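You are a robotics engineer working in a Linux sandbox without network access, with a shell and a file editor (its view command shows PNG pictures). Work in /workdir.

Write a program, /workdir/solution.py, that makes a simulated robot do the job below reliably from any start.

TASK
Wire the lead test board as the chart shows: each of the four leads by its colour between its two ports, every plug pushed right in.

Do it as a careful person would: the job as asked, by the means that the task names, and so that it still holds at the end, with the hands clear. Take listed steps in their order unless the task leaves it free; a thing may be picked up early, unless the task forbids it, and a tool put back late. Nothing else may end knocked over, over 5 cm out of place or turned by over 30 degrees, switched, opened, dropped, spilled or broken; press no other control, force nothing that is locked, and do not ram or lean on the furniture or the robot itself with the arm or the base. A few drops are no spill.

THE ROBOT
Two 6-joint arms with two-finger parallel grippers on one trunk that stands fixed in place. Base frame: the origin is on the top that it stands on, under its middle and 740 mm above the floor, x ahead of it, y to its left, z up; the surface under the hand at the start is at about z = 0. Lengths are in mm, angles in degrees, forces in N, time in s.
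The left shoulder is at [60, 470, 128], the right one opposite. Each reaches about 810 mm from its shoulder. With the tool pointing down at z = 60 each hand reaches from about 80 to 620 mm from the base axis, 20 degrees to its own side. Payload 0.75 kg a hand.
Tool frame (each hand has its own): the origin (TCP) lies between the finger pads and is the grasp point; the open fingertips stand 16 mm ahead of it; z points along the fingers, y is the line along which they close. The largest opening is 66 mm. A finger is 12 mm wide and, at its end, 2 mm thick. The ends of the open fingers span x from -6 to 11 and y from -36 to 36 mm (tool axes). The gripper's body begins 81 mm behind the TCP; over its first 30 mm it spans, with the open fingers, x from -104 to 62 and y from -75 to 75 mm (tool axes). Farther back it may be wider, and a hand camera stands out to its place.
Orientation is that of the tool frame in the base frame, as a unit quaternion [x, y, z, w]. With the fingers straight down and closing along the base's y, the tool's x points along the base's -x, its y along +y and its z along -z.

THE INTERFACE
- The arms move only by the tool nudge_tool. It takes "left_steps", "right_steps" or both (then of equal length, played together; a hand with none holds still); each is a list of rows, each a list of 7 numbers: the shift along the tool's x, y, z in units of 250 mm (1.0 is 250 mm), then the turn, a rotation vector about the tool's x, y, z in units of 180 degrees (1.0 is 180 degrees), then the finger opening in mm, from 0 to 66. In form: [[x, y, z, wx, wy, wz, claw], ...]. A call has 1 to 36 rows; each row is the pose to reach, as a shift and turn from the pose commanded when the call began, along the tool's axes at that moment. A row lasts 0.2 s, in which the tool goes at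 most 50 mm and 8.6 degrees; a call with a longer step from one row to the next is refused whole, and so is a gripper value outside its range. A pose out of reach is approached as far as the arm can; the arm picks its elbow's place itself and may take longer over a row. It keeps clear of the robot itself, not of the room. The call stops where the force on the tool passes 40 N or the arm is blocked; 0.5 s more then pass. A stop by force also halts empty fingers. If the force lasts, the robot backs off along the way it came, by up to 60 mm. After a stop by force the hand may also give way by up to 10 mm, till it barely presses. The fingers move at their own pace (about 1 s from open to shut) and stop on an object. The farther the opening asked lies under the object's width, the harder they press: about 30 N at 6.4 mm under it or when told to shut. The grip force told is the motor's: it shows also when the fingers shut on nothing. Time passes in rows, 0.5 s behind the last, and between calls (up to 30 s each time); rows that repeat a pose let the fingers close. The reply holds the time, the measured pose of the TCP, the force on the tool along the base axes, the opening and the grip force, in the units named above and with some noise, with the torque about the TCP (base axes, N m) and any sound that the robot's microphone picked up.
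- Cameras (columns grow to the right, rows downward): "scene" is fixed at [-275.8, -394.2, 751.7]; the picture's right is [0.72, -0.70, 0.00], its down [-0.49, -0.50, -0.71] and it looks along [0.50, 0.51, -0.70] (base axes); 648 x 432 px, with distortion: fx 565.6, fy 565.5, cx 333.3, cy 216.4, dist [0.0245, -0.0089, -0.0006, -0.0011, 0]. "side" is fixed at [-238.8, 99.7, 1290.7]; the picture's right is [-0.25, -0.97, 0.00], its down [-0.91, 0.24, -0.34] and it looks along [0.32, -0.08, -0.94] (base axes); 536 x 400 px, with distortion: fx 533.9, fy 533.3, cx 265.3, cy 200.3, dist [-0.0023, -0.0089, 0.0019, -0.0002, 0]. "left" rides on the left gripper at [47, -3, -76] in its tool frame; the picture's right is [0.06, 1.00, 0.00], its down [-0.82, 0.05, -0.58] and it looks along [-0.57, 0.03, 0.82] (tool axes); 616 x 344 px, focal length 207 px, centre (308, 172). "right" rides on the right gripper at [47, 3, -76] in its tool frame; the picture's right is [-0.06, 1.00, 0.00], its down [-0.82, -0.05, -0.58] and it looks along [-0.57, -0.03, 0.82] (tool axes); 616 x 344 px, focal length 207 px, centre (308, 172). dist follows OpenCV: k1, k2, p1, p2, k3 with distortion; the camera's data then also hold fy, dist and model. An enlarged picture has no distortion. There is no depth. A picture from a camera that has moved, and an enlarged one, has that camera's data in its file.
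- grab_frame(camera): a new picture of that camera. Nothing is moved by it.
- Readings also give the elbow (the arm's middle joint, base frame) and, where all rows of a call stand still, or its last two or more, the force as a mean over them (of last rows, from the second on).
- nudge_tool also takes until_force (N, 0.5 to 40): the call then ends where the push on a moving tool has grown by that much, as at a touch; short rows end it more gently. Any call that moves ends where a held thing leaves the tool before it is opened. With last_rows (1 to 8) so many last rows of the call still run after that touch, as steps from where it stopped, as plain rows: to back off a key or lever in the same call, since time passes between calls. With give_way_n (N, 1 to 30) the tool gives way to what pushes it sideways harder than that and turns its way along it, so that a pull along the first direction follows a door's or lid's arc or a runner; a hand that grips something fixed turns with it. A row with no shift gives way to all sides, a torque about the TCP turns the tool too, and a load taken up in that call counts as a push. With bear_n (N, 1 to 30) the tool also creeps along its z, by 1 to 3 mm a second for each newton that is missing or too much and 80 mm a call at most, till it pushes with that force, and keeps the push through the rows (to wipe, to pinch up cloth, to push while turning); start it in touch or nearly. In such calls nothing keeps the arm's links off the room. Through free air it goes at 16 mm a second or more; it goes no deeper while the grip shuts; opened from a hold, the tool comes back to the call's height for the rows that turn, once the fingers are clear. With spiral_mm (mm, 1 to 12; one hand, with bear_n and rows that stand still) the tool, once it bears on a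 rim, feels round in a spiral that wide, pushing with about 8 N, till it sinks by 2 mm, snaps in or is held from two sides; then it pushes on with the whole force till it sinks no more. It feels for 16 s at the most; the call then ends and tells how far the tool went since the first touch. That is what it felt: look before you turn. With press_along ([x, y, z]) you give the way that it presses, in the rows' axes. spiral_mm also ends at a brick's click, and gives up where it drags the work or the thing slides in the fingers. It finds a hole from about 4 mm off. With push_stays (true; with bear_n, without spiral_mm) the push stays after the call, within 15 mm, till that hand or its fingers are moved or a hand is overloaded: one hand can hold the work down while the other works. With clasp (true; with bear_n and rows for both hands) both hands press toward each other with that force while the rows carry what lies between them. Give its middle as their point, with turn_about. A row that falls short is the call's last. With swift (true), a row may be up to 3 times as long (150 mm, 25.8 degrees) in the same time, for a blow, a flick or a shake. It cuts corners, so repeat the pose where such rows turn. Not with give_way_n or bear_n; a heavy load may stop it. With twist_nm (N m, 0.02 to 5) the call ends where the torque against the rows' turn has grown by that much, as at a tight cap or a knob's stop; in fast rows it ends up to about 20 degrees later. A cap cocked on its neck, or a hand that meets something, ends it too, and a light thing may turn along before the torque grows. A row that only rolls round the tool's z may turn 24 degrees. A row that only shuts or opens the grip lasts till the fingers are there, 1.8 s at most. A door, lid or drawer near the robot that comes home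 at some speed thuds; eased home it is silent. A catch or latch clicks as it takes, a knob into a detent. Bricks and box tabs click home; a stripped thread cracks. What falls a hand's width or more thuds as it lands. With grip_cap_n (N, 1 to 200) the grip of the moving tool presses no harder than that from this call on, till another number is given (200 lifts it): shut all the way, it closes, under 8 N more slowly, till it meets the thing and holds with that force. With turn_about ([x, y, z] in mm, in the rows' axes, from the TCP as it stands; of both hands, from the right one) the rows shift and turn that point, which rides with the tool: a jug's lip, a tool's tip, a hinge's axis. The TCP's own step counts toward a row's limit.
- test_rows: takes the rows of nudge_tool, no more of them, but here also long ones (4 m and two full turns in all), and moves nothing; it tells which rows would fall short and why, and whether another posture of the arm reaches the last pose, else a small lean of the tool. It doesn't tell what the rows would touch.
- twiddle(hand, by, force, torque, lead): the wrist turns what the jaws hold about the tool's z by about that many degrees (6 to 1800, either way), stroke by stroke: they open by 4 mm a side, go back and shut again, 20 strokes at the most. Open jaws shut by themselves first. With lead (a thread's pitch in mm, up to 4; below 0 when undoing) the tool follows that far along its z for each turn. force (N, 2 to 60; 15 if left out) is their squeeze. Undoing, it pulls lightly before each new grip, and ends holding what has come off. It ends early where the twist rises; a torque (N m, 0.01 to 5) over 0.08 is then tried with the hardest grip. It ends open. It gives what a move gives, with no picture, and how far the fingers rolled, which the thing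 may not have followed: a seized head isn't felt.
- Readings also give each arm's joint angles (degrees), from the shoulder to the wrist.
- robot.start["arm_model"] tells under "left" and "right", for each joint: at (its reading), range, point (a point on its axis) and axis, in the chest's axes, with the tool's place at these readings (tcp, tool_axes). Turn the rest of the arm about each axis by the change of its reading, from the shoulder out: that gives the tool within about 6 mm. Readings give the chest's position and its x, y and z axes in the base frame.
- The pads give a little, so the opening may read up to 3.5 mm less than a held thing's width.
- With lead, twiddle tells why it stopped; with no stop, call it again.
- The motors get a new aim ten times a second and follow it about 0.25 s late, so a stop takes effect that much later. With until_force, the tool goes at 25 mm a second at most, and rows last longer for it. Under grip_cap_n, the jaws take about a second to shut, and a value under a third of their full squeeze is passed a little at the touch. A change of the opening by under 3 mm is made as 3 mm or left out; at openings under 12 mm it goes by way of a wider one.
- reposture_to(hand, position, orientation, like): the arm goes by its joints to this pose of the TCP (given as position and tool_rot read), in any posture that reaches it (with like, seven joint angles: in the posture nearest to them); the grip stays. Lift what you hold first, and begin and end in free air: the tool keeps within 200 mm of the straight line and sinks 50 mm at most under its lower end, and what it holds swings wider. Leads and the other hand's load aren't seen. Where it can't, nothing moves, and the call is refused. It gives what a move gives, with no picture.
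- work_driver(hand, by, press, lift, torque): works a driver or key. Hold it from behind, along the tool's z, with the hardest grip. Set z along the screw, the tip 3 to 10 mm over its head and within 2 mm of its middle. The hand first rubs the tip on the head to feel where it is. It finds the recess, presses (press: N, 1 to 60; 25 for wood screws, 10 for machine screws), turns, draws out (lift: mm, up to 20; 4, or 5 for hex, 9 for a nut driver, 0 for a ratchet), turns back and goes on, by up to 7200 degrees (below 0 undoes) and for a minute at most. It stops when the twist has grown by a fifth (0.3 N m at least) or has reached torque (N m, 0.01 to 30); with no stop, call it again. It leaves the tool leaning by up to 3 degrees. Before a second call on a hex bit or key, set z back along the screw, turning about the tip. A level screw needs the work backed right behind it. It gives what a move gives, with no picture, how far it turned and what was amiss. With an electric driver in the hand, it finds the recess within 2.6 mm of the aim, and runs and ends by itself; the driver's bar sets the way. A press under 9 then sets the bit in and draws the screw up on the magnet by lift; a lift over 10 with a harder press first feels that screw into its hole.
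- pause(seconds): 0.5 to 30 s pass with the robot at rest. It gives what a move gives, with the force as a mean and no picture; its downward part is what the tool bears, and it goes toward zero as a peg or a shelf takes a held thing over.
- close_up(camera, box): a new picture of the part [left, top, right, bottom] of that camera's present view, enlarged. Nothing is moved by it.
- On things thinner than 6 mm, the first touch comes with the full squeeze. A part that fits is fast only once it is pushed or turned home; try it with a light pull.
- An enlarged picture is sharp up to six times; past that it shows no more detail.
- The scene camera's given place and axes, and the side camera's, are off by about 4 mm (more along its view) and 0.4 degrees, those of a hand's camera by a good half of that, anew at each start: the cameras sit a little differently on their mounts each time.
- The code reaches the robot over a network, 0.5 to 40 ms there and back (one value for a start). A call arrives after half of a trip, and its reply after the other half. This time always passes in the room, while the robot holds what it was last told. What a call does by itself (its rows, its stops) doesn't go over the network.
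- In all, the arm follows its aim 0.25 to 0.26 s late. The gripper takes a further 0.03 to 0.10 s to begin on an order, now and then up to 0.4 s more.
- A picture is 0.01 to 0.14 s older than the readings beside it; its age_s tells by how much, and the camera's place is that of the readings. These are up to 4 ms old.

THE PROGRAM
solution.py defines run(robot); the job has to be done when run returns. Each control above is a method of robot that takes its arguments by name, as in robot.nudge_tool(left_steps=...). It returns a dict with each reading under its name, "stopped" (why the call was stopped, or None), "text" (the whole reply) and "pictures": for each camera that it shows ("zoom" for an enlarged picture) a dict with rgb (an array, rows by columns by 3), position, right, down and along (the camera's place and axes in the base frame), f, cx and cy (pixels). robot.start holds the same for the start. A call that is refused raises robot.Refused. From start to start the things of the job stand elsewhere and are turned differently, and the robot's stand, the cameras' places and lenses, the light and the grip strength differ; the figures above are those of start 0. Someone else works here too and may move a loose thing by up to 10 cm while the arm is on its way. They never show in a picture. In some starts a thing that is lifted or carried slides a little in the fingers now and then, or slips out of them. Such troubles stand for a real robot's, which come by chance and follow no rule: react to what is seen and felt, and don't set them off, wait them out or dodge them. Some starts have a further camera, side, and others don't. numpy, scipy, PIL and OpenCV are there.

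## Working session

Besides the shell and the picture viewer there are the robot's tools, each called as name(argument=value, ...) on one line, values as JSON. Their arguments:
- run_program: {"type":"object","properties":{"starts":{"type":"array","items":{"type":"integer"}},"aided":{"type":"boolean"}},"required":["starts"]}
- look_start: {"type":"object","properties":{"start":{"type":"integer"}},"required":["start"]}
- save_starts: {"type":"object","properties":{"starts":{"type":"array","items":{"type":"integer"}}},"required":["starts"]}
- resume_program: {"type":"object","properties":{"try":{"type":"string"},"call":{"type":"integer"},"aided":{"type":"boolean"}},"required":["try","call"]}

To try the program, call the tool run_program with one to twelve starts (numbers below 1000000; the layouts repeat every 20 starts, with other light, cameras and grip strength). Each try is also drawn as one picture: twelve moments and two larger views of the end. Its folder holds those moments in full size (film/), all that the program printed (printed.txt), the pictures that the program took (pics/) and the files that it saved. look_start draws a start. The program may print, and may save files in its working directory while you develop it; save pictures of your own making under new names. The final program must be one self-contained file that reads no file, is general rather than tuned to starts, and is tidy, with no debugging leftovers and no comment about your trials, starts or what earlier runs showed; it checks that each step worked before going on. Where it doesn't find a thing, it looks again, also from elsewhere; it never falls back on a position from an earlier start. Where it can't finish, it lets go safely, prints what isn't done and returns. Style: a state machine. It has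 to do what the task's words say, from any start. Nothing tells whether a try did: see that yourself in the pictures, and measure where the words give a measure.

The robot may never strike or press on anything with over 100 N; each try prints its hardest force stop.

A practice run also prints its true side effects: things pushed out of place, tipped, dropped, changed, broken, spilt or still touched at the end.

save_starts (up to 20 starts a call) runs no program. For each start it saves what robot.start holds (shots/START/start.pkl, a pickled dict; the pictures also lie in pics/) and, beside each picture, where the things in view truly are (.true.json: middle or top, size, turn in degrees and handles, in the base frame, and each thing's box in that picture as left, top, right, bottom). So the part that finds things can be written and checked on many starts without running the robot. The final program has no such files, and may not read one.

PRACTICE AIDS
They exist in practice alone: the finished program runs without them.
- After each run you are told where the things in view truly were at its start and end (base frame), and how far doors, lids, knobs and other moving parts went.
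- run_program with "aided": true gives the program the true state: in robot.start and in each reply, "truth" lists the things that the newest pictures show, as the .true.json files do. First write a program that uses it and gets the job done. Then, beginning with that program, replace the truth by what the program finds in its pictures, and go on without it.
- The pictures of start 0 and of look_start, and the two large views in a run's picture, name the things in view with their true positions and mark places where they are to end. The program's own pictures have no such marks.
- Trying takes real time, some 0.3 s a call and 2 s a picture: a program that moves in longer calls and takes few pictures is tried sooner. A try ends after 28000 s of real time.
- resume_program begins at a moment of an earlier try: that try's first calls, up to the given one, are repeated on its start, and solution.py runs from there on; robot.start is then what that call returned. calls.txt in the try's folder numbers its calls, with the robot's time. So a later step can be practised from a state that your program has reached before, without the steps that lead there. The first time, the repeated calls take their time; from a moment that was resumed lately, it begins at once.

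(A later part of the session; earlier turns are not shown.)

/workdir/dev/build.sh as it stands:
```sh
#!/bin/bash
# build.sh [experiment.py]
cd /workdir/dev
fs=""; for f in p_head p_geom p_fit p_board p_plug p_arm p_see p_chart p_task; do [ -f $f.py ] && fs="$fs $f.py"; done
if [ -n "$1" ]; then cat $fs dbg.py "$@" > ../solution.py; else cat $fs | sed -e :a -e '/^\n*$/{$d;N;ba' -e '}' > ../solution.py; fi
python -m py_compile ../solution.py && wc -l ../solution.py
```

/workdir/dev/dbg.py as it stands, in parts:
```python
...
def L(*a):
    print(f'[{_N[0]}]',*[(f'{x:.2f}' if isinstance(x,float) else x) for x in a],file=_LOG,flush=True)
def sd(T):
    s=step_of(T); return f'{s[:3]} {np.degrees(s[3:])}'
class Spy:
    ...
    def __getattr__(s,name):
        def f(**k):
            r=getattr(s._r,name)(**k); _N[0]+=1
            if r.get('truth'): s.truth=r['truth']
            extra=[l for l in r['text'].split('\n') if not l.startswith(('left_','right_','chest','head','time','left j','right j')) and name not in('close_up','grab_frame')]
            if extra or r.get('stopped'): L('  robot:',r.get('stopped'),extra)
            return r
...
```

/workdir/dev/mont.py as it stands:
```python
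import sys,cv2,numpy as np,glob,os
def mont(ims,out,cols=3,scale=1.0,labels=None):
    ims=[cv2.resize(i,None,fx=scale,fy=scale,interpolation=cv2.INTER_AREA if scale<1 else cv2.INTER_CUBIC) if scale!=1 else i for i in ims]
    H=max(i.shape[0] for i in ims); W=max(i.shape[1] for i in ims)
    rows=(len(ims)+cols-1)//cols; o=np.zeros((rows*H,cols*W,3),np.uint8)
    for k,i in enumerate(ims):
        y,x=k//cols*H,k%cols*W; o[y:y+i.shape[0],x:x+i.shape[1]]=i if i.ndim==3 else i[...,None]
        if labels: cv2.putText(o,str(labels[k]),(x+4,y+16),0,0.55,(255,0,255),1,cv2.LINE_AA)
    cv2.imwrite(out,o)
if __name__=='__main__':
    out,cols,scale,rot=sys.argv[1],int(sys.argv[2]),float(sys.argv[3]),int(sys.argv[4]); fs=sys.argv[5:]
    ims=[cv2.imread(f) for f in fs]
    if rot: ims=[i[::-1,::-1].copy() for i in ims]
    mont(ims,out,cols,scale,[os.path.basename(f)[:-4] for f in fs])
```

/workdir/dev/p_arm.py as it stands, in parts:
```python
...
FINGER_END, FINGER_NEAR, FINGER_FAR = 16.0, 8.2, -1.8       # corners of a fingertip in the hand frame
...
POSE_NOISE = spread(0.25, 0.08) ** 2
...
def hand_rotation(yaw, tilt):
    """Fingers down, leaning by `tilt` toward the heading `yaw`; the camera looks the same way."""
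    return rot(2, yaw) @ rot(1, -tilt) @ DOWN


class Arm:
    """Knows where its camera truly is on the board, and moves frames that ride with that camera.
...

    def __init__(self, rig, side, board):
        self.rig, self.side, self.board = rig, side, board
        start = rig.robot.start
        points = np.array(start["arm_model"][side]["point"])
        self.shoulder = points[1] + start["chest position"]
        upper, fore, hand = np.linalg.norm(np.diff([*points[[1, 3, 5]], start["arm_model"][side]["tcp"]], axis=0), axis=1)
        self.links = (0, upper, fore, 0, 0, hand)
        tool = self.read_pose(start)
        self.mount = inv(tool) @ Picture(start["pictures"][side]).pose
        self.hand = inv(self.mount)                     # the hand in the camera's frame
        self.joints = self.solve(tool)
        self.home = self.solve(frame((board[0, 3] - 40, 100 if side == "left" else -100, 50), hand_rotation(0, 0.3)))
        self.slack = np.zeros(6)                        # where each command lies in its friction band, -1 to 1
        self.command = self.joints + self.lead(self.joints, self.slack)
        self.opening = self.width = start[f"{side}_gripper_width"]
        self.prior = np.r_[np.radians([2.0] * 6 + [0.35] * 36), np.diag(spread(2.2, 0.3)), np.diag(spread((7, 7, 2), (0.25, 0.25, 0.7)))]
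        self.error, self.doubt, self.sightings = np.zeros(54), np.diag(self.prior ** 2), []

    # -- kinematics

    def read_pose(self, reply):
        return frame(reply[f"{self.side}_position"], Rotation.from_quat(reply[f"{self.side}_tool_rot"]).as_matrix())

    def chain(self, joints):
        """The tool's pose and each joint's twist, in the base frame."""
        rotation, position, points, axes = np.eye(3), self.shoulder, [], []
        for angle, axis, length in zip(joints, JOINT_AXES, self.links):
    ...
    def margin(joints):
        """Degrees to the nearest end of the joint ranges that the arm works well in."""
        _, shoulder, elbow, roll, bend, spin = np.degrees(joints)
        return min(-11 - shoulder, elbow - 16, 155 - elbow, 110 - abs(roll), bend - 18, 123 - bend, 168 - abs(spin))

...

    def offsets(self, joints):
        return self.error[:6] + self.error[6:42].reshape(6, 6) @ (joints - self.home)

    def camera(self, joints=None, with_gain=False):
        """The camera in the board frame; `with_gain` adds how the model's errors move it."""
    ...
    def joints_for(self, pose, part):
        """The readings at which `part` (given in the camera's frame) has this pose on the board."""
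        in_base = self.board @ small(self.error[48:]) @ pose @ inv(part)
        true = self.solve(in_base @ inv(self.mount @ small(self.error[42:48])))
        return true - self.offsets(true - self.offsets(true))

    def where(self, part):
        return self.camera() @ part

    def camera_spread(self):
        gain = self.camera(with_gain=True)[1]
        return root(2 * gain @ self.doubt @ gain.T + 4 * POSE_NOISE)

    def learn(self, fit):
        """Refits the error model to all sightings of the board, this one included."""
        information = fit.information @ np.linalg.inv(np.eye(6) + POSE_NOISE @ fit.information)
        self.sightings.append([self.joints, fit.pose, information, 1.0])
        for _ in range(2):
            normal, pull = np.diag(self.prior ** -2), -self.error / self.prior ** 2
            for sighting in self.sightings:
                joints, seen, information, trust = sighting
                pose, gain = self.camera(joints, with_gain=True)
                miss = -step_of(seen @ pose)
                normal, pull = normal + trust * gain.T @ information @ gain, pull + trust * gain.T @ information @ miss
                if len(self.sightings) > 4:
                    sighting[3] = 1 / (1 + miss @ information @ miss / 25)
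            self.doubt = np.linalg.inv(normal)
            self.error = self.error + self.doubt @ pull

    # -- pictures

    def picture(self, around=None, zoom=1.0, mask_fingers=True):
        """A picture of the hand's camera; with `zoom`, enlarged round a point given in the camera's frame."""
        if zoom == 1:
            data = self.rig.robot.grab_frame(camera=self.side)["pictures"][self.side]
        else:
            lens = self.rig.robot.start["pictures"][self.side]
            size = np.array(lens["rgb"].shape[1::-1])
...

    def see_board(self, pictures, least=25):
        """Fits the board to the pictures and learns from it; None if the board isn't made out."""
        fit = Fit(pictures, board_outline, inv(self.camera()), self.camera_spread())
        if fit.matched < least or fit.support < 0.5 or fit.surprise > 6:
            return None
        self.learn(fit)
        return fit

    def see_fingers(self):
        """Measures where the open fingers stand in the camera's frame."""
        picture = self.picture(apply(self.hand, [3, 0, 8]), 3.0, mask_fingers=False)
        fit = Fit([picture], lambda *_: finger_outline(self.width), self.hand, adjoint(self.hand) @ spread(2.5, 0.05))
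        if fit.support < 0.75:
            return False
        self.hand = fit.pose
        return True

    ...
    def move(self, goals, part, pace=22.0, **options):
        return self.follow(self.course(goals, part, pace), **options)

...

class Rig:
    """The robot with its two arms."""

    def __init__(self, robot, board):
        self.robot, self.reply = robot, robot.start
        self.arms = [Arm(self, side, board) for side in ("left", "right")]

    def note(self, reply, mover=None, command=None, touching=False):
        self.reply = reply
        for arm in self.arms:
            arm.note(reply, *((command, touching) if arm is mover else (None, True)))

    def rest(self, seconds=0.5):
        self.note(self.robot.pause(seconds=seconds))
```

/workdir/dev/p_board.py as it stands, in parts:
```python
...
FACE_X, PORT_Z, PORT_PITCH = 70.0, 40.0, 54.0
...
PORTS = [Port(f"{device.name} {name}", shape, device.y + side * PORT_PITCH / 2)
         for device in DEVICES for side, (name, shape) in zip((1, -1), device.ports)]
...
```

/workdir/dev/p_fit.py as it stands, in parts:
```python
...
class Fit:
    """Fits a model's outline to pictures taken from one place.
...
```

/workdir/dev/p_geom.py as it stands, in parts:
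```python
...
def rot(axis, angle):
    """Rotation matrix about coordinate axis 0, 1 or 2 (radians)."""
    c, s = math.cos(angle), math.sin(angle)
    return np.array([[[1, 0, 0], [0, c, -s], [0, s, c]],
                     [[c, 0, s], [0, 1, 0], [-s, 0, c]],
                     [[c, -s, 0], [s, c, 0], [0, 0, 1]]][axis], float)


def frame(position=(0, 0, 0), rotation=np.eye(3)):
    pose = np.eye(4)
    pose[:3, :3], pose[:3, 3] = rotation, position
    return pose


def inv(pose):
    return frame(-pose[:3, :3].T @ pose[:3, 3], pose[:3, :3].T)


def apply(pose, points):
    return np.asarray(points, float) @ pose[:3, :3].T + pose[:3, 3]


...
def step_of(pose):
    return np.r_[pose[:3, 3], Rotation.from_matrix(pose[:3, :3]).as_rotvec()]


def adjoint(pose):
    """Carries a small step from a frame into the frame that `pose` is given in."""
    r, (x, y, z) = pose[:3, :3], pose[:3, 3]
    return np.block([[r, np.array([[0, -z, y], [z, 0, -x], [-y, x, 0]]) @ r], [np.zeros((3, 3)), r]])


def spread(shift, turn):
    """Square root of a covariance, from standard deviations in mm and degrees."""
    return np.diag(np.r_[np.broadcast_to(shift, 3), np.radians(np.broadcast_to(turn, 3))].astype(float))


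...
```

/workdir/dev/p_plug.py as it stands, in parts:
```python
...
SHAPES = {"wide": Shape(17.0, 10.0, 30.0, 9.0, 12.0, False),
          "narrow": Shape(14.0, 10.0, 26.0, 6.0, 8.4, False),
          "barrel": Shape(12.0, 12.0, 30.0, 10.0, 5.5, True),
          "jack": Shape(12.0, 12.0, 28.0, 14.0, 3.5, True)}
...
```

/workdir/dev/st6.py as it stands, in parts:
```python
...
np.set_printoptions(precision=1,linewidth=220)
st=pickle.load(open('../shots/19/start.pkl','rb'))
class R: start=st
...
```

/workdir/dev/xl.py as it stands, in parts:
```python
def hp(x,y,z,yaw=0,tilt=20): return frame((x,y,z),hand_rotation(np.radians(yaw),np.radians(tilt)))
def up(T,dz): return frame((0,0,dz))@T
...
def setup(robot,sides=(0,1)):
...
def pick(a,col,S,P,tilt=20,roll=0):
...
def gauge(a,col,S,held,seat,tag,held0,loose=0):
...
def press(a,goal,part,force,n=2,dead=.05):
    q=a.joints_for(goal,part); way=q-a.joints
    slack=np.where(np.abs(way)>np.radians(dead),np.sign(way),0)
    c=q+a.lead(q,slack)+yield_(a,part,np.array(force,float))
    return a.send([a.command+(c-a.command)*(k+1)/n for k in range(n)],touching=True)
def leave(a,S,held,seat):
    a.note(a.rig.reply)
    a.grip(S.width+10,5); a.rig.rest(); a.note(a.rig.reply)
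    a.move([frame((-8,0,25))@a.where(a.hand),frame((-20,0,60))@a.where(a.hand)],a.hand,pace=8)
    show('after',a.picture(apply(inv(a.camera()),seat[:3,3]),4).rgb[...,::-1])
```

View /workdir/v/a.png

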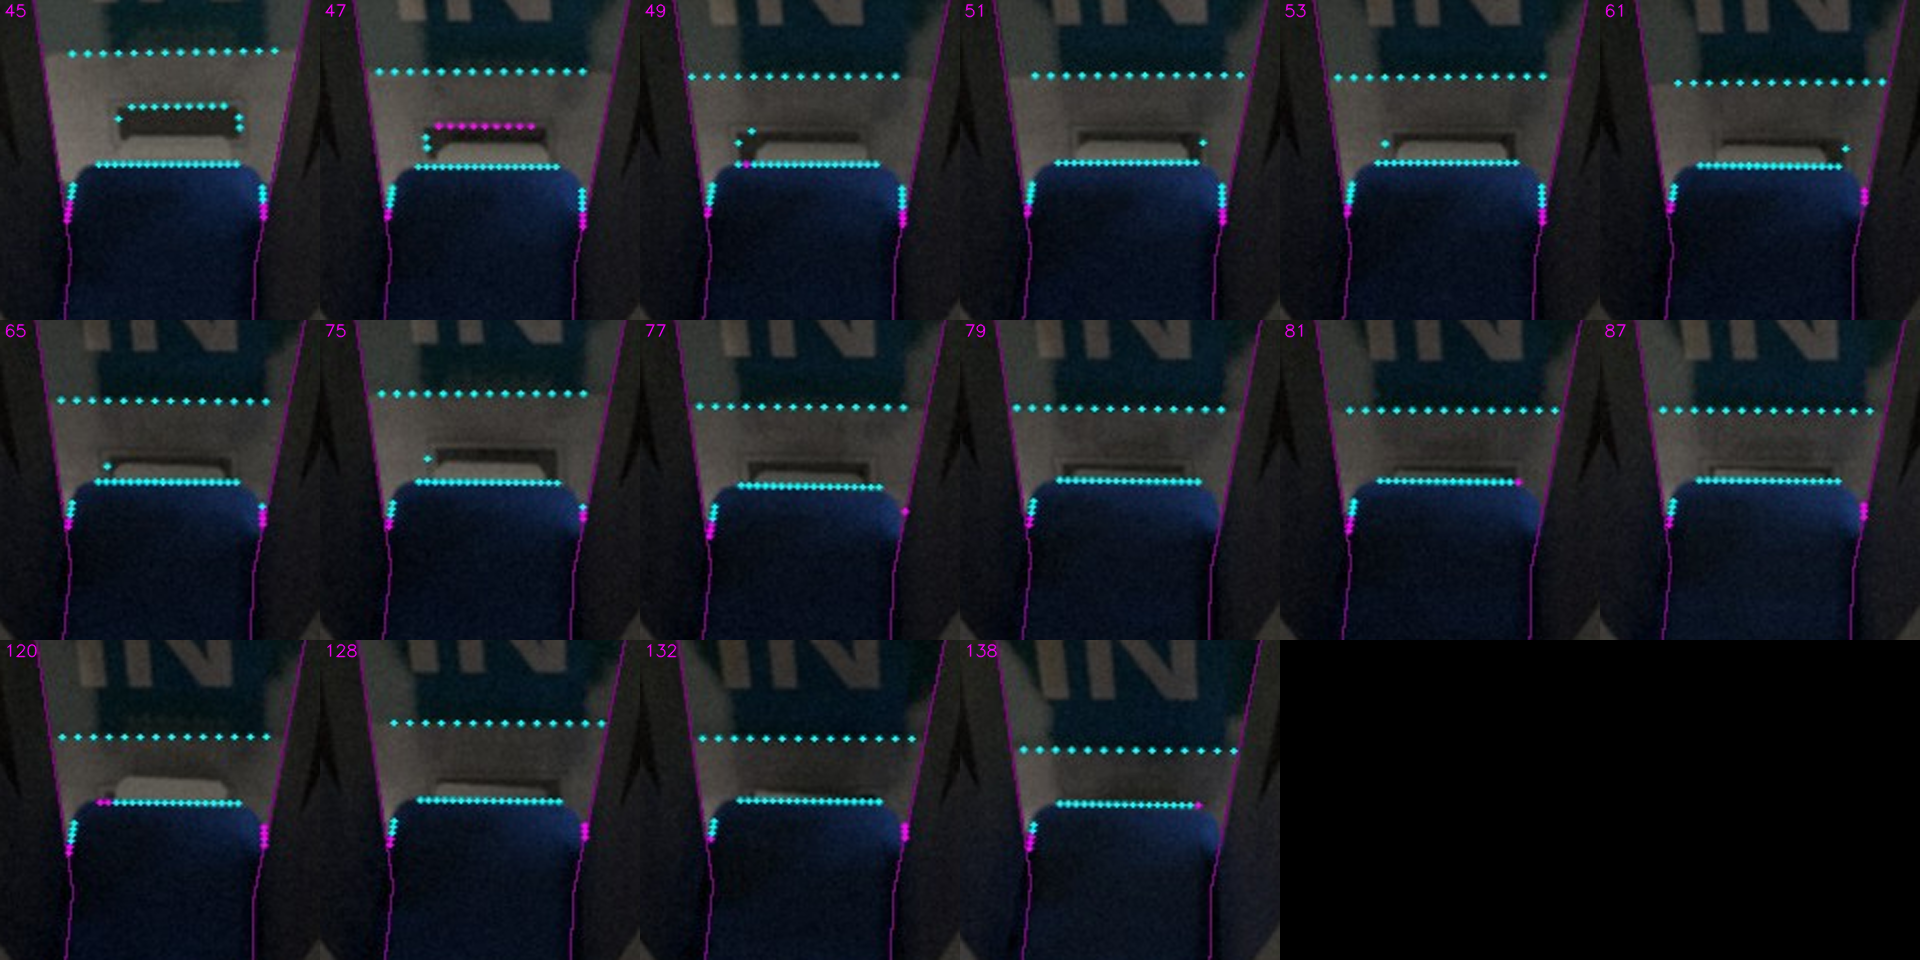

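```bash
cd /workdir/dev; python - <<'E'
s=open('p_arm.py').read()
s=s.replace('''    def __init__(self, rig, side, board):
        self.rig, self.side, self.board = rig, side, board
''','''    def __init__(self, rig, side, share):
        self.rig, self.side, self.share, self.board = rig, side, share, rig.board
''')
s=s.replace('frame((board[0, 3] - 40,','frame((self.board[0, 3] - 40,')
a=s.index('        self.prior = np.r_['); b=s.index('    # -- kinematics')
s=s[:a]+'\n'+s[b:]
s=s.replace('''    def offsets(self, joints):''','''    @property
    def error(self):
        return self.rig.error[self.share]

    def offsets(self, joints):''')
s=s.replace('gain @ self.doubt @ gain.T','gain @ self.rig.doubt[self.share, self.share] @ gain.T')
a=s.index('    def learn(self, fit):'); b=s.index('    # -- pictures')
s=s[:a]+s[b:]
a=s.index('    def see_board('); b=s.index('    def see_fingers(')
s=s[:a]+'''    def see_board(self, pictures, least=25):
        """Fits the board to the pictures and learns from it, also if it has slid; None if it isn't made out."""
        pose, own = inv(self.camera()), self.camera_spread()
        fit = Fit(pictures, board_outline, pose, own)
        if fit.support < 0.75 or fit.surprise > 3.5:
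            loose = Fit(pictures, board_outline, pose, np.c_[own, adjoint(pose) @ spread((8, 8, 0), (0, 0, 1.5))])
            better = loose.matched > 1.15 * fit.matched or (loose.matched > 0.9 * fit.matched and fit.surprise > 3.5)
            if better and loose.support > 0.7 and loose.matched >= least:
                self.rig.loosen(8, 1.5)
                fit = loose
        if fit.matched < least or fit.support < 0.55 or fit.surprise > 6:
            return None
        self.rig.learn(self, fit)
        return fit

'''+s[b:]
a=s.index('class Rig:')
s=s[:a]+'''class Rig:
    """The robot with its two arms and the error model of their readings."""

    def __init__(self, robot, board):
        self.robot, self.reply, self.board = robot, robot.start, board
        each = np.r_[np.radians([2.0] * 6 + [0.35] * 36), np.diag(spread(2.2, 0.3)), np.diag(spread(2, 0.25))]
        self.error, self.doubt, self.sightings = np.zeros(108), np.diag(np.tile(each, 2) ** 2), []
        self.loosen(7, 0.7)
        self.arms = [Arm(self, "left", slice(0, 54)), Arm(self, "right", slice(54, 108))]

    def loosen(self, shift, turn, step=np.zeros(6)):
        """Allows for the board having slid by `step`, give or take `shift` mm and `turn` degrees."""
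        both = np.vstack([np.zeros((48, 6)), np.eye(6)] * 2)
        slide = both @ spread((shift, shift, 0), (0, 0, turn))
        self.error, self.doubt = self.error + both @ step, self.doubt + slide @ slide.T
        self.prior, self.sightings = (self.error, np.linalg.inv(self.doubt)), []

    def learn(self, arm, fit):
        """Refits the error model to all sightings since the board last slid, this one included."""
        information = fit.information @ np.linalg.inv(np.eye(6) + POSE_NOISE @ fit.information)
        self.sightings.append([arm, arm.joints, fit.pose, information, 1.0])
        for _ in range(2):
            normal, pull = self.prior[1].copy(), self.prior[1] @ (self.prior[0] - self.error)
            for sighting in self.sightings:
                arm, joints, seen, information, trust = sighting
                pose, gain = arm.camera(joints, with_gain=True)
                miss = -step_of(seen @ pose)
                normal[arm.share, arm.share] += trust * gain.T @ information @ gain
                pull[arm.share] += trust * gain.T @ information @ miss
                if sighting is not self.sightings[-1]:
                    sighting[4] = 1 / (1 + miss @ information @ miss / 25)
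            self.doubt = np.linalg.inv(normal)
            self.error = self.error + self.doubt @ pull

    def note(self, reply, mover=None, command=None, touching=False):
        self.reply = reply
        for arm in self.arms:
            arm.note(reply, *((command, touching) if arm is mover else (None, True)))

    def rest(self, seconds=0.5):
        self.note(self.robot.pause(seconds=seconds))


'''
open('p_arm.py','w').write(s)
import pickle
st=pickle.load(open('../shots/19/start.pkl','rb')); print(st['arm_model']['left']['range'], st['arm_model']['left']['at'])
E
cat >> xl.py <<'E'
def hold(a,x,y,z,yaw,tilt,N=22,pull=0):
    tip=a.hand@frame((FINGER_NEAR,0,FINGER_END)); R=hand_rotation(np.radians(yaw),np.radians(tilt)); G=frame((x,y,z),R)
    L('hold margin',a.margin(a.joints_for(G,tip)),np.degrees(a.joints_for(G,tip)))
    a.move([up(G,max(a.where(tip)[2,3]-z,70))@frame(),up(G,40)],tip,opening=66); f=a.see_board([a.picture()]); L('board',f and (f.matched,f.support))
    a.move([up(G,8)],tip,opening=0,pace=8,hold=4); 
    F0=np.array(a.rig.reply[a.side+'_force'])
    for n in (3,N/2,N):
        press(a,G,tip,(-pull*n/N,0,-n),4); L('hold',n,sd(inv(G)@a.where(tip)),np.array(a.rig.reply[a.side+'_force']),F0)
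    a.rig.rest(2); L('hold rest',sd(inv(G)@a.where(tip)),np.array(a.rig.reply[a.side+'_force']))
    return tip,G
def unhold(a,tip,G):
    press(a,G,tip,(0,0,0),4); a.move([up(G,50)],tip,pace=10); a.move([up(G,80)],tip,opening=66)
E
cat > x7.py <<'E'
def insert(a,col,S,port,held,g,h):
    seat=frame((FACE_X,port.y,PORT_Z)); held0=held; o=[b for b in a.rig.arms if b is not a][0]
    def back(d,y=0,z=0): return frame((-d-S.tip,y,z))@seat
    a.move([up(back(40),20),back(12)],held)
    tip,G=hold(o,*h)
    a.rig.loosen(1,.2); f=a.see_board([a.picture(),a.picture(apply(held,[-8,0,0]),3.5)]); L('board',f and (f.matched,f.support))
    snap=False
    for t in range(3):
        L('--- trial',col,port.name,t)
        a.move([back(5)],held,pace=4); a.see_board([a.picture(),a.picture(apply(held,[-8,0,0]),3.5)])
        a.move([back(2)],held,pace=4)
        for k in range(5):
            e=(inv(back(2))@a.where(held))[:3,3]
            if np.hypot(e[1],e[2])<.6: break
            a.move([back(1.5)],held,pace=4,hold=0)
        held,T,zt,xi=gauge(a,col,S,held,seat,'near',held0)
        for F in (1,3,5,7.5,10,12.5,15,17.5,20,22.5,25):
            x=min((inv(seat)@a.where(held))[0,3]+1,0)
            press(a,frame((x,0,0))@seat,held,(F,0,0)); snap='snap' in a.rig.reply['text']
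            held,T,zt,xi=gauge(a,col,S,held,seat,f'push{F}',held0,1); L('     holder',(inv(G)@o.where(tip))[:3,3],np.array(a.rig.reply[o.side+'_force']))
            if snap or (F>=12 and T[0,3]+S.tip<1.6): break
        x=(inv(seat)@a.where(held))[0,3]
        press(a,frame((x-F*.1,0,0))@seat,held,(0,0,0)); held,T,zt,xi=gauge(a,col,S,held,seat,f'relax',held0,2)
        if snap or T[0,3]+S.tip>2: break
        a.move([back(8)],held,pace=4); a.rig.loosen(1,.2)
    leave(a,S,held,seat); unhold(o,tip,G); a.rig.loosen(2,.4)
    for b,s in zip(a.rig.arms,(1,-1)):
        b.move([up(b.where(b.hand),30),hp(-70,s*250,150)],b.hand,opening=66); f=b.see_board([b.picture()]); L('board now',f and f.support,b.error[48:]*[1,1,1,57,57,57])
def run(robot):
    robot=Spy(robot); rig=setup(robot); l,r=rig.arms; L('board now',l.error[48:]*[1,1,1,57,57,57])
    S=SHAPES['jack']; held,g=pick(r,'green',S,frame((10,-55,14),rot(2,np.pi/2)))
    insert(r,'green',S,PORTS[5],held,g,(100,70,102.7,-50,25))
    S=SHAPES['narrow']; held,g=pick(l,'blue',S,frame((10,55,13),rot(2,-np.pi/2)),14,7)
    insert(l,'blue',S,PORTS[0],held,g,(100,45,102.7,55,40))
    S=SHAPES['barrel']; held,g=pick(l,'yellow',S,frame((-86,55,14),rot(2,-np.pi/2)))
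    insert(l,'yellow',S,PORTS[4],held,g,(100,-230,138.2,40,20))
    S=SHAPES['wide']; held,g=pick(l,'yellow',S,frame((-130,55,13),rot(2,-np.pi/2)))
    insert(l,'yellow',S,PORTS[2],held,g,(92,-60,77.6,55,25))
E
sed -i "s/if extra or r.get('stopped'): L('  robot:',r.get('stopped'),extra)/extra=[e for e in extra if not e.startswith(('stops so','stopped in'))]\n            if extra or r.get('stopped'): L('  robot:',(r.get('stopped') or '')[:90],extra)/" dbg.py
./build.sh xl.py x7.py
```

```text
[[-175.0, 175.0], [-104.0, 70.0], [0.0, 0.0], [2.0, 178.0], [-175.0, 175.0], [-105.0, 126.0], [-175.0, 175.0]] [50.95, 11.88, 0.0, 71.14, -0.07, 97.49, 50.98]
898 ../solution.py
```

run_program(starts=[19], aided=true)

```text
start 19: the program ran to its end; ended at 278 s after 274 calls; force stops 1, the hardest at 40 N; side effects: none; picture: runs/013_start19/film.png
truly, at the start (base frame, mm): red lead middle [188.0, -216.0, 10.0]; red wide plug middle [165.0, -73.0, 13.0], turned 0.0 degrees; red narrow plug middle [209.0, -71.0, 13.0], turned 0.0 degrees; yellow lead middle [185.0, 213.0, 10.0]; yellow wide plug middle [164.0, 69.0, 13.0], turned -180.0 degrees; yellow barrel plug middle [208.0, 69.0, 14.0], turned -180.0 degrees; blue lead middle [281.0, 213.0, 10.0]; blue wide plug middle [260.0, 69.0, 13.0], turned -180.0 degrees; blue narrow plug middle [304.0, 69.0, 13.0], turned -180.0 degrees; green lead middle [284.0, -215.0, 10.0]; green jack plug middle [261.0, -68.0, 14.0], turned 0.0 degrees; green jack plug middle [305.0, -68.0, 14.0], turned 0.0 degrees; lead test board middle [294.0, -1.0, 69.0], turned -90.0 degrees; wiring chart middle [593.0, 2.0, 133.0], turned -89.0 degrees; blue polishing cloth middle [359.0, 524.0, 18.0], its own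 corners [[299.0, 597.0, 9.0], [337.0, 515.0, 1.0], [346.0, 469.0, 4.0], [412.0, 604.0, 1.0]], 26% lying open
truly, at the end (base frame, mm): red lead middle [188.0, -216.0, 10.0]; red wide plug middle [165.0, -72.0, 13.0], turned 0.0 degrees; red narrow plug middle [209.0, -71.0, 13.0], turned 0.0 degrees; yellow lead middle [278.0, 119.0, 17.0]; yellow wide plug middle [348.0, 116.0, 40.0], turned -90.0 degrees; yellow barrel plug middle [339.0, -48.0, 14.0], turned -141.0 degrees; blue lead middle [275.0, 251.0, 16.0]; blue wide plug middle [260.0, 69.0, 13.0], turned -179.0 degrees; blue narrow plug middle [348.0, 271.0, 40.0], turned -88.0 degrees; green lead middle [273.0, -208.0, 15.0]; green jack plug middle [261.0, -68.0, 14.0], turned 1.0 degrees; green jack plug middle [348.0, -108.0, 40.0], turned -89.0 degrees; lead test board middle [295.0, -1.0, 69.0], turned -90.0 degrees; blue polishing cloth middle [359.0, 524.0, 18.0], its own corners [[299.0, 597.0, 9.0], [337.0, 515.0, 1.0], [346.0, 469.0, 4.0], [412.0, 604.0, 1.0]], 26% lying open; purple t-shirt middle [418.0, -568.0, 44.0], its own corners (two of the hem, then the upper outer ends) [[512.0, -560.0, 4.0], [408.0, -587.0, 2.0], [499.0, -439.0, 12.0], [487.0, -627.0, 1.0]], the middle of its top edge [308.0, -536.0, 4.0], 12% lying open; wiring chart middle [593.0, 2.0, 133.0], turned -89.0 degrees
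```

```bash
cd /workdir/runs/013_start19; grep -v -E '\] (held|plug|at |board \()' log.txt | sed 's/  */ /g; s/| ztouch [^ ]* //' | awk '/holder/{printf " H%s %s %s\n",$3,$4,$5; next} /\] push/{sub(/\| \[[^]]*\] model/,"m"); printf "%s",$0; next} {print}' | cut -c1-170 | head -150
```

```text
[20] board now [-5.27 3.77 0.18 0.07 -0.07 0.07]
[32] in hand [-0.81 -0.17 0.01] [-0.08 -0.05 -0.32]
[33] grip 10.60 23.80
[37] hold margin 28.57 [-49.95 -60.26 78.74 0.37 46.57 -2.26]
[41] hold 3 [ 0.68 -1.26 -1.52] [0.06 0.2 0.05] [-2.2 0. 19.9] [ 0.8 -0.5 4.6]
[42] hold 11.00 [ 0.67 -1.2 -1.39] [ 0.32 -0.04 -0. ] [-6. 6.2 22.7] [ 0.8 -0.5 4.6]
[43] hold 22 [ 0.74 -1.14 -1.42] [ 0.32 -0.04 -0. ] [-4.5 3.2 33.3] [ 0.8 -0.5 4.6]
[44] hold rest [ 0.73 -1.04 -1.41] [0.27 0.11 0.01] [-4.3 4.7 35.5]
[46] --- trial green PHONE DOCK AUDIO 0
[52] near x -15.09 y 0.84 z -0.55 xin -15.84 | [-0.05 0.02 -0.14] model [-1.44 0.03 0.05] 30 0.88 F [-5.5 -9.9 -0.9] slip [-0.29 0.18 0. ]
[54] push1 x -12.15 y -1.03 z -0.56 xin -12.96 m [ 1.51 -0.24 0.07] 28 0.93 F [ 2.9 7. -0.5] slip [-0.26 0.19 -0.11] H[ 0.51 0.41
[56] push3 x -10.77 y -2.62 z 0.67 xin -9.83 m [ 4.27 -2.91 0.53] 35 0.92 F [-7.7 -9.5 -1.5] slip [-0.29 0.25 -0.19] H[ 0.51 0.41
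[58] push5 x -8.57 y -1.20 z -1.50 xin -10.62 m [ 4.9 -0.39 -0.77] 31 0.97 F [-9.7 -7.7 -0.6] slip [-0.29 0.23 -0.16] H[ 0.44 0.34
[60] push7.5 x -8.44 y -0.97 z -1.70 xin -10.67 m [ 5.05 -0.32 -1.01] 30 1.00 F [-14.3 -6.8 -7.5] slip [-0.29 0.17 -0.03] H[ 0.44 0.34
[62] push10 x -8.16 y -0.87 z -1.97 xin -10.46 m [ 5.37 -0.2 -1.19] 30 0.91 F [-11.1 1.3 -0.7] slip [-0.29 -0.19 0.8 ] H[ 0.44 0.34
[64] push12.5 x -4.36 y -0.53 z -1.80 xin -5.91 m [10.68 -0.5 -1.97] 33 0.97 F [-3.6 11.9 -5.3] slip [-0.39 -1.33 3.89] H[ 0.44 0.34
[66] push15 x -4.56 y -0.34 z -0.12 xin -5.15 m [10.71 -0.25 -0.34] 34 1.00 F [-12.1 8.3 -3.3] slip [-1.44 -0.89 2.2 ] H[ 0.44 0.34
[68] push17.5 x -4.25 y -0.34 z -0.26 xin -4.76 m [11.24 -0.23 -0.49] 34 1.00 F [-26.3 -11.5 -2.7] slip [-1.61 -0.76 1.8 ] H[ 0.38 0.42
[70] push20 x -3.77 y -0.50 z -0.96 xin -4.72 m [11.8 -0.46 -1.1 ] 34 1.00 F [-31.7 -13. -1.5] slip [-1.21 -1.08 2.92] H[ 0.38 0.42
[72] push22.5 x -2.78 y -0.56 z -1.64 xin -4.54 m [12.72 -0.53 -1.79] 34 0.97 F [-19.1 10. -5. ] slip [-2.21 -1.58 4.28] H[ 0.38 0.42
[74] push25 x 6.20 y -0.49 z 5.57 xin 13.14 m [22.88 -1.3 4.7 ] 32 1.00 F [-14.8 10.1 -5.4] slip [-1.95 -0.44 -0.27] H[ 0.38 0.42
[76] relax x 6.29 y 1.04 z 3.30 xin 10.66 | [ 0.22 -0.3 2.16] model [23.13 0.51 2.07] 32 1.00 F [-2.9 -7.5 -1.2] slip [-2.87 -0.56 0.19]
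[85] board now 0.99 [-1.04 5.54 0.04 0.09 -0.12 0.01]
[87] board now 0.98 [-0.97 6.67 -0.58 -0.12 -0.29 -0.09]
[99] in hand [-0.16 -0.88 -2.11] [ 2.11 -0.65 -0.24]
[100] grip 13.20 24.20
[104] hold margin 13.54 [ 58.76 -50.37 68.19 -5.63 31.54 5.93]
[108] hold 3 [ 1.47 -0.43 -1.57] [ 0.24 0.22 -0. ] [-2. -1.2 15.8] [2.1 1.3 3.8]
[109] hold 11.00 [ 1.57 -0.42 -1.45] [-0.06 0.14 0.21] [-4.3 -5. 21.8] [2.1 1.3 3.8]
[110] hold 22 [ 1.59 -0.51 -1.33] [-0.06 0.14 0.21] [ 3.4 3.7 36.9] [2.1 1.3 3.8]
[111] hold rest [ 1.59 -0.51 -1.33] [-0.06 0.14 0.21] [ 3.3 3.3 36.5]
[113] --- trial blue METER IN 0
[119] near x -7.33 y 0.33 z -0.33 xin -7.58 | [ 1.47 0.91 -0.28] model [-1.35 0.19 -0.38] 37 1.00 F [-5. 5.2 -1.3] slip [-0.7 -0.62 0.92]
[121] push1 x -7.22 y 0.48 z -0.61 xin -7.88 m [-1.06 0.2 -0.62] 37 1.00 F [ 6.2 -6.2 -0.6] slip [-0.72 -0.55 0.78] H[ 1.59 -0.44
[123] push3 x -6.48 y 0.54 z -0.47 xin -6.99 m [-0.37 0.27 -0.54] 29 0.81 F [-1.5 0.8 -8. ] slip [-0.73 -0.55 0.8 ] H[ 1.59 -0.44
[125] push5 x -5.80 y 0.44 z -0.61 xin -6.47 m [ 0.31 0.07 -0.71] 28 1.00 F [-10.6 5.3 -1.4] slip [-0.76 -0.52 0.75] H[ 1.59 -0.44
[127] push7.5 x -4.72 y 0.22 z -0.57 xin -5.29 m [ 1.43 0.23 -0.56] 29 1.00 F [-13.3 3.6 -1.9] slip [-0.75 -0.53 0.81] H[ 1.59 -0.44
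[129] push10 x -3.71 y -0.34 z -0.24 xin -3.95 m [ 2.6 -0.22 -0.27] 32 1.00 F [-13.1 4.4 -4.9] slip [-0.96 -0.55 0.88] H[ 1.59 -0.44
[131] push12.5 x -3.02 y -0.56 z -0.28 xin -3.33 m [ 2.93 -0.62 -0.44] 32 1.00 F [-21. 6.1 -0.7] slip [-0.97 -0.56 0.93] H[ 1.59 -0.44
[133] push15 x -1.44 y -0.60 z -0.18 xin -1.63 m [ 4.89 -0.65 -0.16] 33 1.00 F [-24.4 6.3 -1.8] slip [-0.91 -0.48 0.91] H[ 1.65 -0.49
[134] robot: ['heard: snap']
[135] push17.5 x 0.09 y -0.54 z -0.02 xin 0.04 m [ 6.54 -0.44 0.04] 25 1.00 F [-23.2 2.9 -4.4] slip [-1.36 -0.68 0.95] H[ 1.65 -0.49
[137] relax x 0.25 y -0.50 z 0.20 xin 0.41 | [ 0.26 -0.49 -0.39] model [ 6.82 -0.25 0.16] 25 1.00 F [-0.6 3.2 -2.5] slip [-1.13 -0.54 0.88]
[146] board now 0.92 [-1.19 5. -0.08 0.07 -0.17 0.05]
[148] board now 0.86 [-1.17 7.13 -0.67 -0.11 -0.27 -0.13]
[160] in hand [-0.12 0.45 0.16] [ 0.01 0.06 -0.26]
[161] grip 10.60 24.20
[165] hold margin 34.51 [ 35.91 -79.24 95.75 -0.28 52.51 -4.98]
[169] hold 3 [-0.57 -0.07 0.64] [ 0.06 0.09 -0.05] [ 0.2 -2. 16.4] [1. 0.7 4.9]
[170] hold 11.00 [-0.61 -0.01 0.55] [ 0.03 -0.18 -0.08] [11.1 6.4 12.3] [1. 0.7 4.9]
[171] hold 22 [-0.57 0.01 0.65] [ 0.09 -0.18 0.28] [ 6.5 2.2 20.8] [1. 0.7 4.9]
[172] hold rest [-0.44 -0.03 0.71] [ 0.08 -0.06 0.43] [ 5.3 2. 20. ]
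[174] --- trial yellow PHONE DOCK POWER 0
[180] near x -9.85 y -0.84 z -0.18 xin -10.20 | [-0.27 -0.29 -0.27] model [ 0.36 -0. -0.16] 30 0.81 F [-5.6 16.1 -1.6] slip [ 0.02 0.1 -0.26]
[182] push1 x -7.06 y 1.84 z 0.18 xin -6.85 m [3.28 1.68 0.13] 29 0.94 F [-6.8 15.6 -1.5] slip [ 0.04 0.1 -0.32] H[-0.46 -1.34 0.71]
[184] push3 x -3.67 y 0.40 z 0.68 xin -2.70 m [7.08 0.38 0.69] 28 0.93 F [-6. 5.2 1.3] slip [-0.01 0.16 -0.41] H[-0.46 -1.34 0.71]
[186] push5 x -3.61 y 0.25 z 0.57 xin -2.78 m [7.25 0.21 0.64] 26 0.84 F [-13.4 17.8 -0.8] slip [-0. 0.17 -0.47] H[-0.46 -1.33 0.71]
[188] push7.5 x -3.69 y -0.21 z 0.02 xin -3.66 m [ 7.05 -0.19 0.08] 29 0.81 F [ -2. -20.1 0.6] slip [-0.03 0.2 -0.45] H[-0.44 -1.31 0.7
[190] push10 x -3.75 y -0.23 z 0.13 xin -3.58 m [ 7.03 -0.26 0.21] 29 0.81 F [-9.4 -6.9 -4.7] slip [-0.05 0.22 -0.5 ] H[-0.44 -1.31 0.7
[192] push12.5 x -3.84 y -0.20 z 0.23 xin -3.46 m [ 7.11 -0.18 0.37] 30 0.83 F [-18.2 12. -6.8] slip [-0.15 0.1 -0.3 ] H[-0.44 -1.31 0.7
[194] push15 x -3.71 y -0.29 z 0.20 xin -3.17 m [ 7.24 -0.32 0.38] 30 0.77 F [-21.8 7.2 -3. ] slip [-0.23 -0.25 0.48] H[-0.44 -1.31 0.7
[196] push17.5 x -3.59 y -0.19 z 0.17 xin -3.28 m [ 7.14 -0.18 0.27] 31 0.79 F [-17.3 -2.6 -5. ] slip [-0.41 -0.15 0.24] H[-0.44 -1.31 0.7
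[198] push20 x -3.73 y -0.24 z 0.29 xin -3.24 m [ 7.13 -0.25 0.41] 31 0.79 F [-17.1 -17.2 -0.7] slip [-0.41 -0.24 0.42] H[-0.44 -1.31 0.7
[200] push22.5 x -3.52 y -0.33 z 0.23 xin -2.74 m [ 7.38 -0.36 0.31] 31 0.91 F [-29. 8.3 -3. ] slip [-0.7 -1.02 2.08] H[-0.4 -1.35 0.67]
[202] push25 x -3.42 y -0.53 z 0.53 xin -2.07 m [ 7.46 -0.53 0.54] 31 0.89 F [-21.4 -13.4 -1.4] slip [-1.48 -1.87 4.41] H[-0.47 -1.42 0.69]
[204] relax x -4.44 y 2.68 z -1.32 xin -6.62 | [ 0.74 0.14 -0.35] model [ 5.83 2.05 -1.89] 32 0.80 F [ 7.2 -17.9 -1.1] slip [-1.51 -1.84 4.46]
[213] board now 0.93 [-2.4 6.15 -0.21 0.05 -0.07 0.05]
[215] board now 0.97 [-2.08 7.51 -0.68 -0.07 -0.25 -0.03]
[227] in hand [-0.11 0.71 -0.17] [-0.16 0.42 0.12]
[228] grip 16.00 23.60
[232] hold margin 24.25 [ 51.86 -58.11 80.17 0.18 42.25 -4.63]
[236] hold 3 [-2.33 0.13 -6.71] [-0.02 -0.53 -0.06] [-1.4 -2.5 20.7] [0.5 1.5 4.6]
[237] hold 11.00 [-2.36 0.1 -6.7 ] [ 0.01 -0.61 -0.16] [-10.6 -12.9 21.4] [0.5 1.5 4.6]
[238] hold 22 [-2.25 0.03 -6.54] [-0.12 -0.58 -0.03] [ -8.8 -11.2 36.5] [0.5 1.5 4.6]
[239] robot: stopped (right hand): the force on the tool passed its limit at 40 N (the readings are fro ['stopped (right hand): the force on the tool passed its limit at 
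[239] hold rest [-2.64 0.13 -6.79] [ 0.01 -0.61 -0.16] [0.7 0. 0.1]
[241] --- trial yellow POWER PACK OUT A 0
[247] near x -10.53 y -0.15 z -0.39 xin -11.01 | [ 0.25 0.31 -0.02] model [-1.34 -0.04 -0.45] 48 0.86 F [-4.9 6.2 1.6] slip [-0.14 0.13 0.1 ]
[249] push1 x -9.71 y -0.05 z -1.16 xin -11.31 m [-0.83 -0.04 -0.98] 46 0.82 F [ 4.5 -9. -1.5] slip [-0.12 0.11 0.08] H[-2.72 -0.4 -6.75]
[251] push3 x -6.94 y 0.56 z -0.80 xin -7.93 m [ 1.07 0.51 -0.58] 41 0.95 F [-0.6 -1.4 -3.5] slip [-0.21 -0.14 0.94] H[-2.73 -0.41 -6.75]
[253] push5 x -5.18 y 0.60 z -1.09 xin -6.74 m [ 2.9 0.59 -0.67] 42 0.95 F [-0.4 -6. 1. ] slip [-0.2 -0.13 1.01] H[-2.73 -0.41 -6.75]
[255] push7.5 x -4.19 y 0.98 z -1.14 xin -5.88 m [ 4.05 0.62 -0.58] 42 0.91 F [-13. 7.7 -1. ] slip [-0.18 -0.12 0.88] H[-2.73 -0.41 -6.75]
[257] push10 x -2.72 y 0.63 z -0.88 xin -4.12 m [ 5.49 0.06 -0.68] 44 0.94 F [-16.8 10.3 -2.1] slip [-0.2 -0.04 0.78] H[-2.73 -0.41 -6.75]
[259] push12.5 x -2.05 y 0.62 z -0.83 xin -3.34 m [ 5.97 0.13 -0.41] 43 0.91 F [-16.8 2.2 -3.2] slip [-0.16 -0.02 0.55] H[-2.78 -0.49 -6.73]
[260] robot: ['heard: snap']
[261] push15 x 2.04 y 0.61 z -0.69 xin 1.04 m [10.37 0.61 -0.43] 27 0.90 F [-16.3 5.5 -3.1] slip [-0.38 0.05 0.9 ] H[-2.78 -0.49 -6.73]
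[263] relax x 2.47 y 0.76 z -1.00 xin 0.99 | [-0.06 0.01 0.08] model [10.57 0.7 -0.52] 29 1.00 F [ 3.7 -0.8 -5.8] slip [-0.31 -0. 0.88]
[272] board now 0.93 [-2.65 5.93 -0.11 0.04 -0.02 0.01]
[274] board now 0.94 [-2.19 7.16 -0.81 -0.08 -0.27 -0.03]
```

```bash
cd /workdir/dev; python - <<'E'
import cv2,glob
from mont import mont
ns=[52,54,56,58,62,64,68,72,74,76,180,182,184,188,198,202,204,208]
ims=[cv2.imread(sorted(glob.glob(f'../runs/013_start19/d{n:04d}_*.jpg')+glob.glob(f'../runs/013_start19/d{n+1:04d}_*.jpg'))[0])[::-1,::-1][0:200,228:388] for n in ns]
mont(ims,'../v/a.png',6,2,ns)
E
```

```text
(no output)
```

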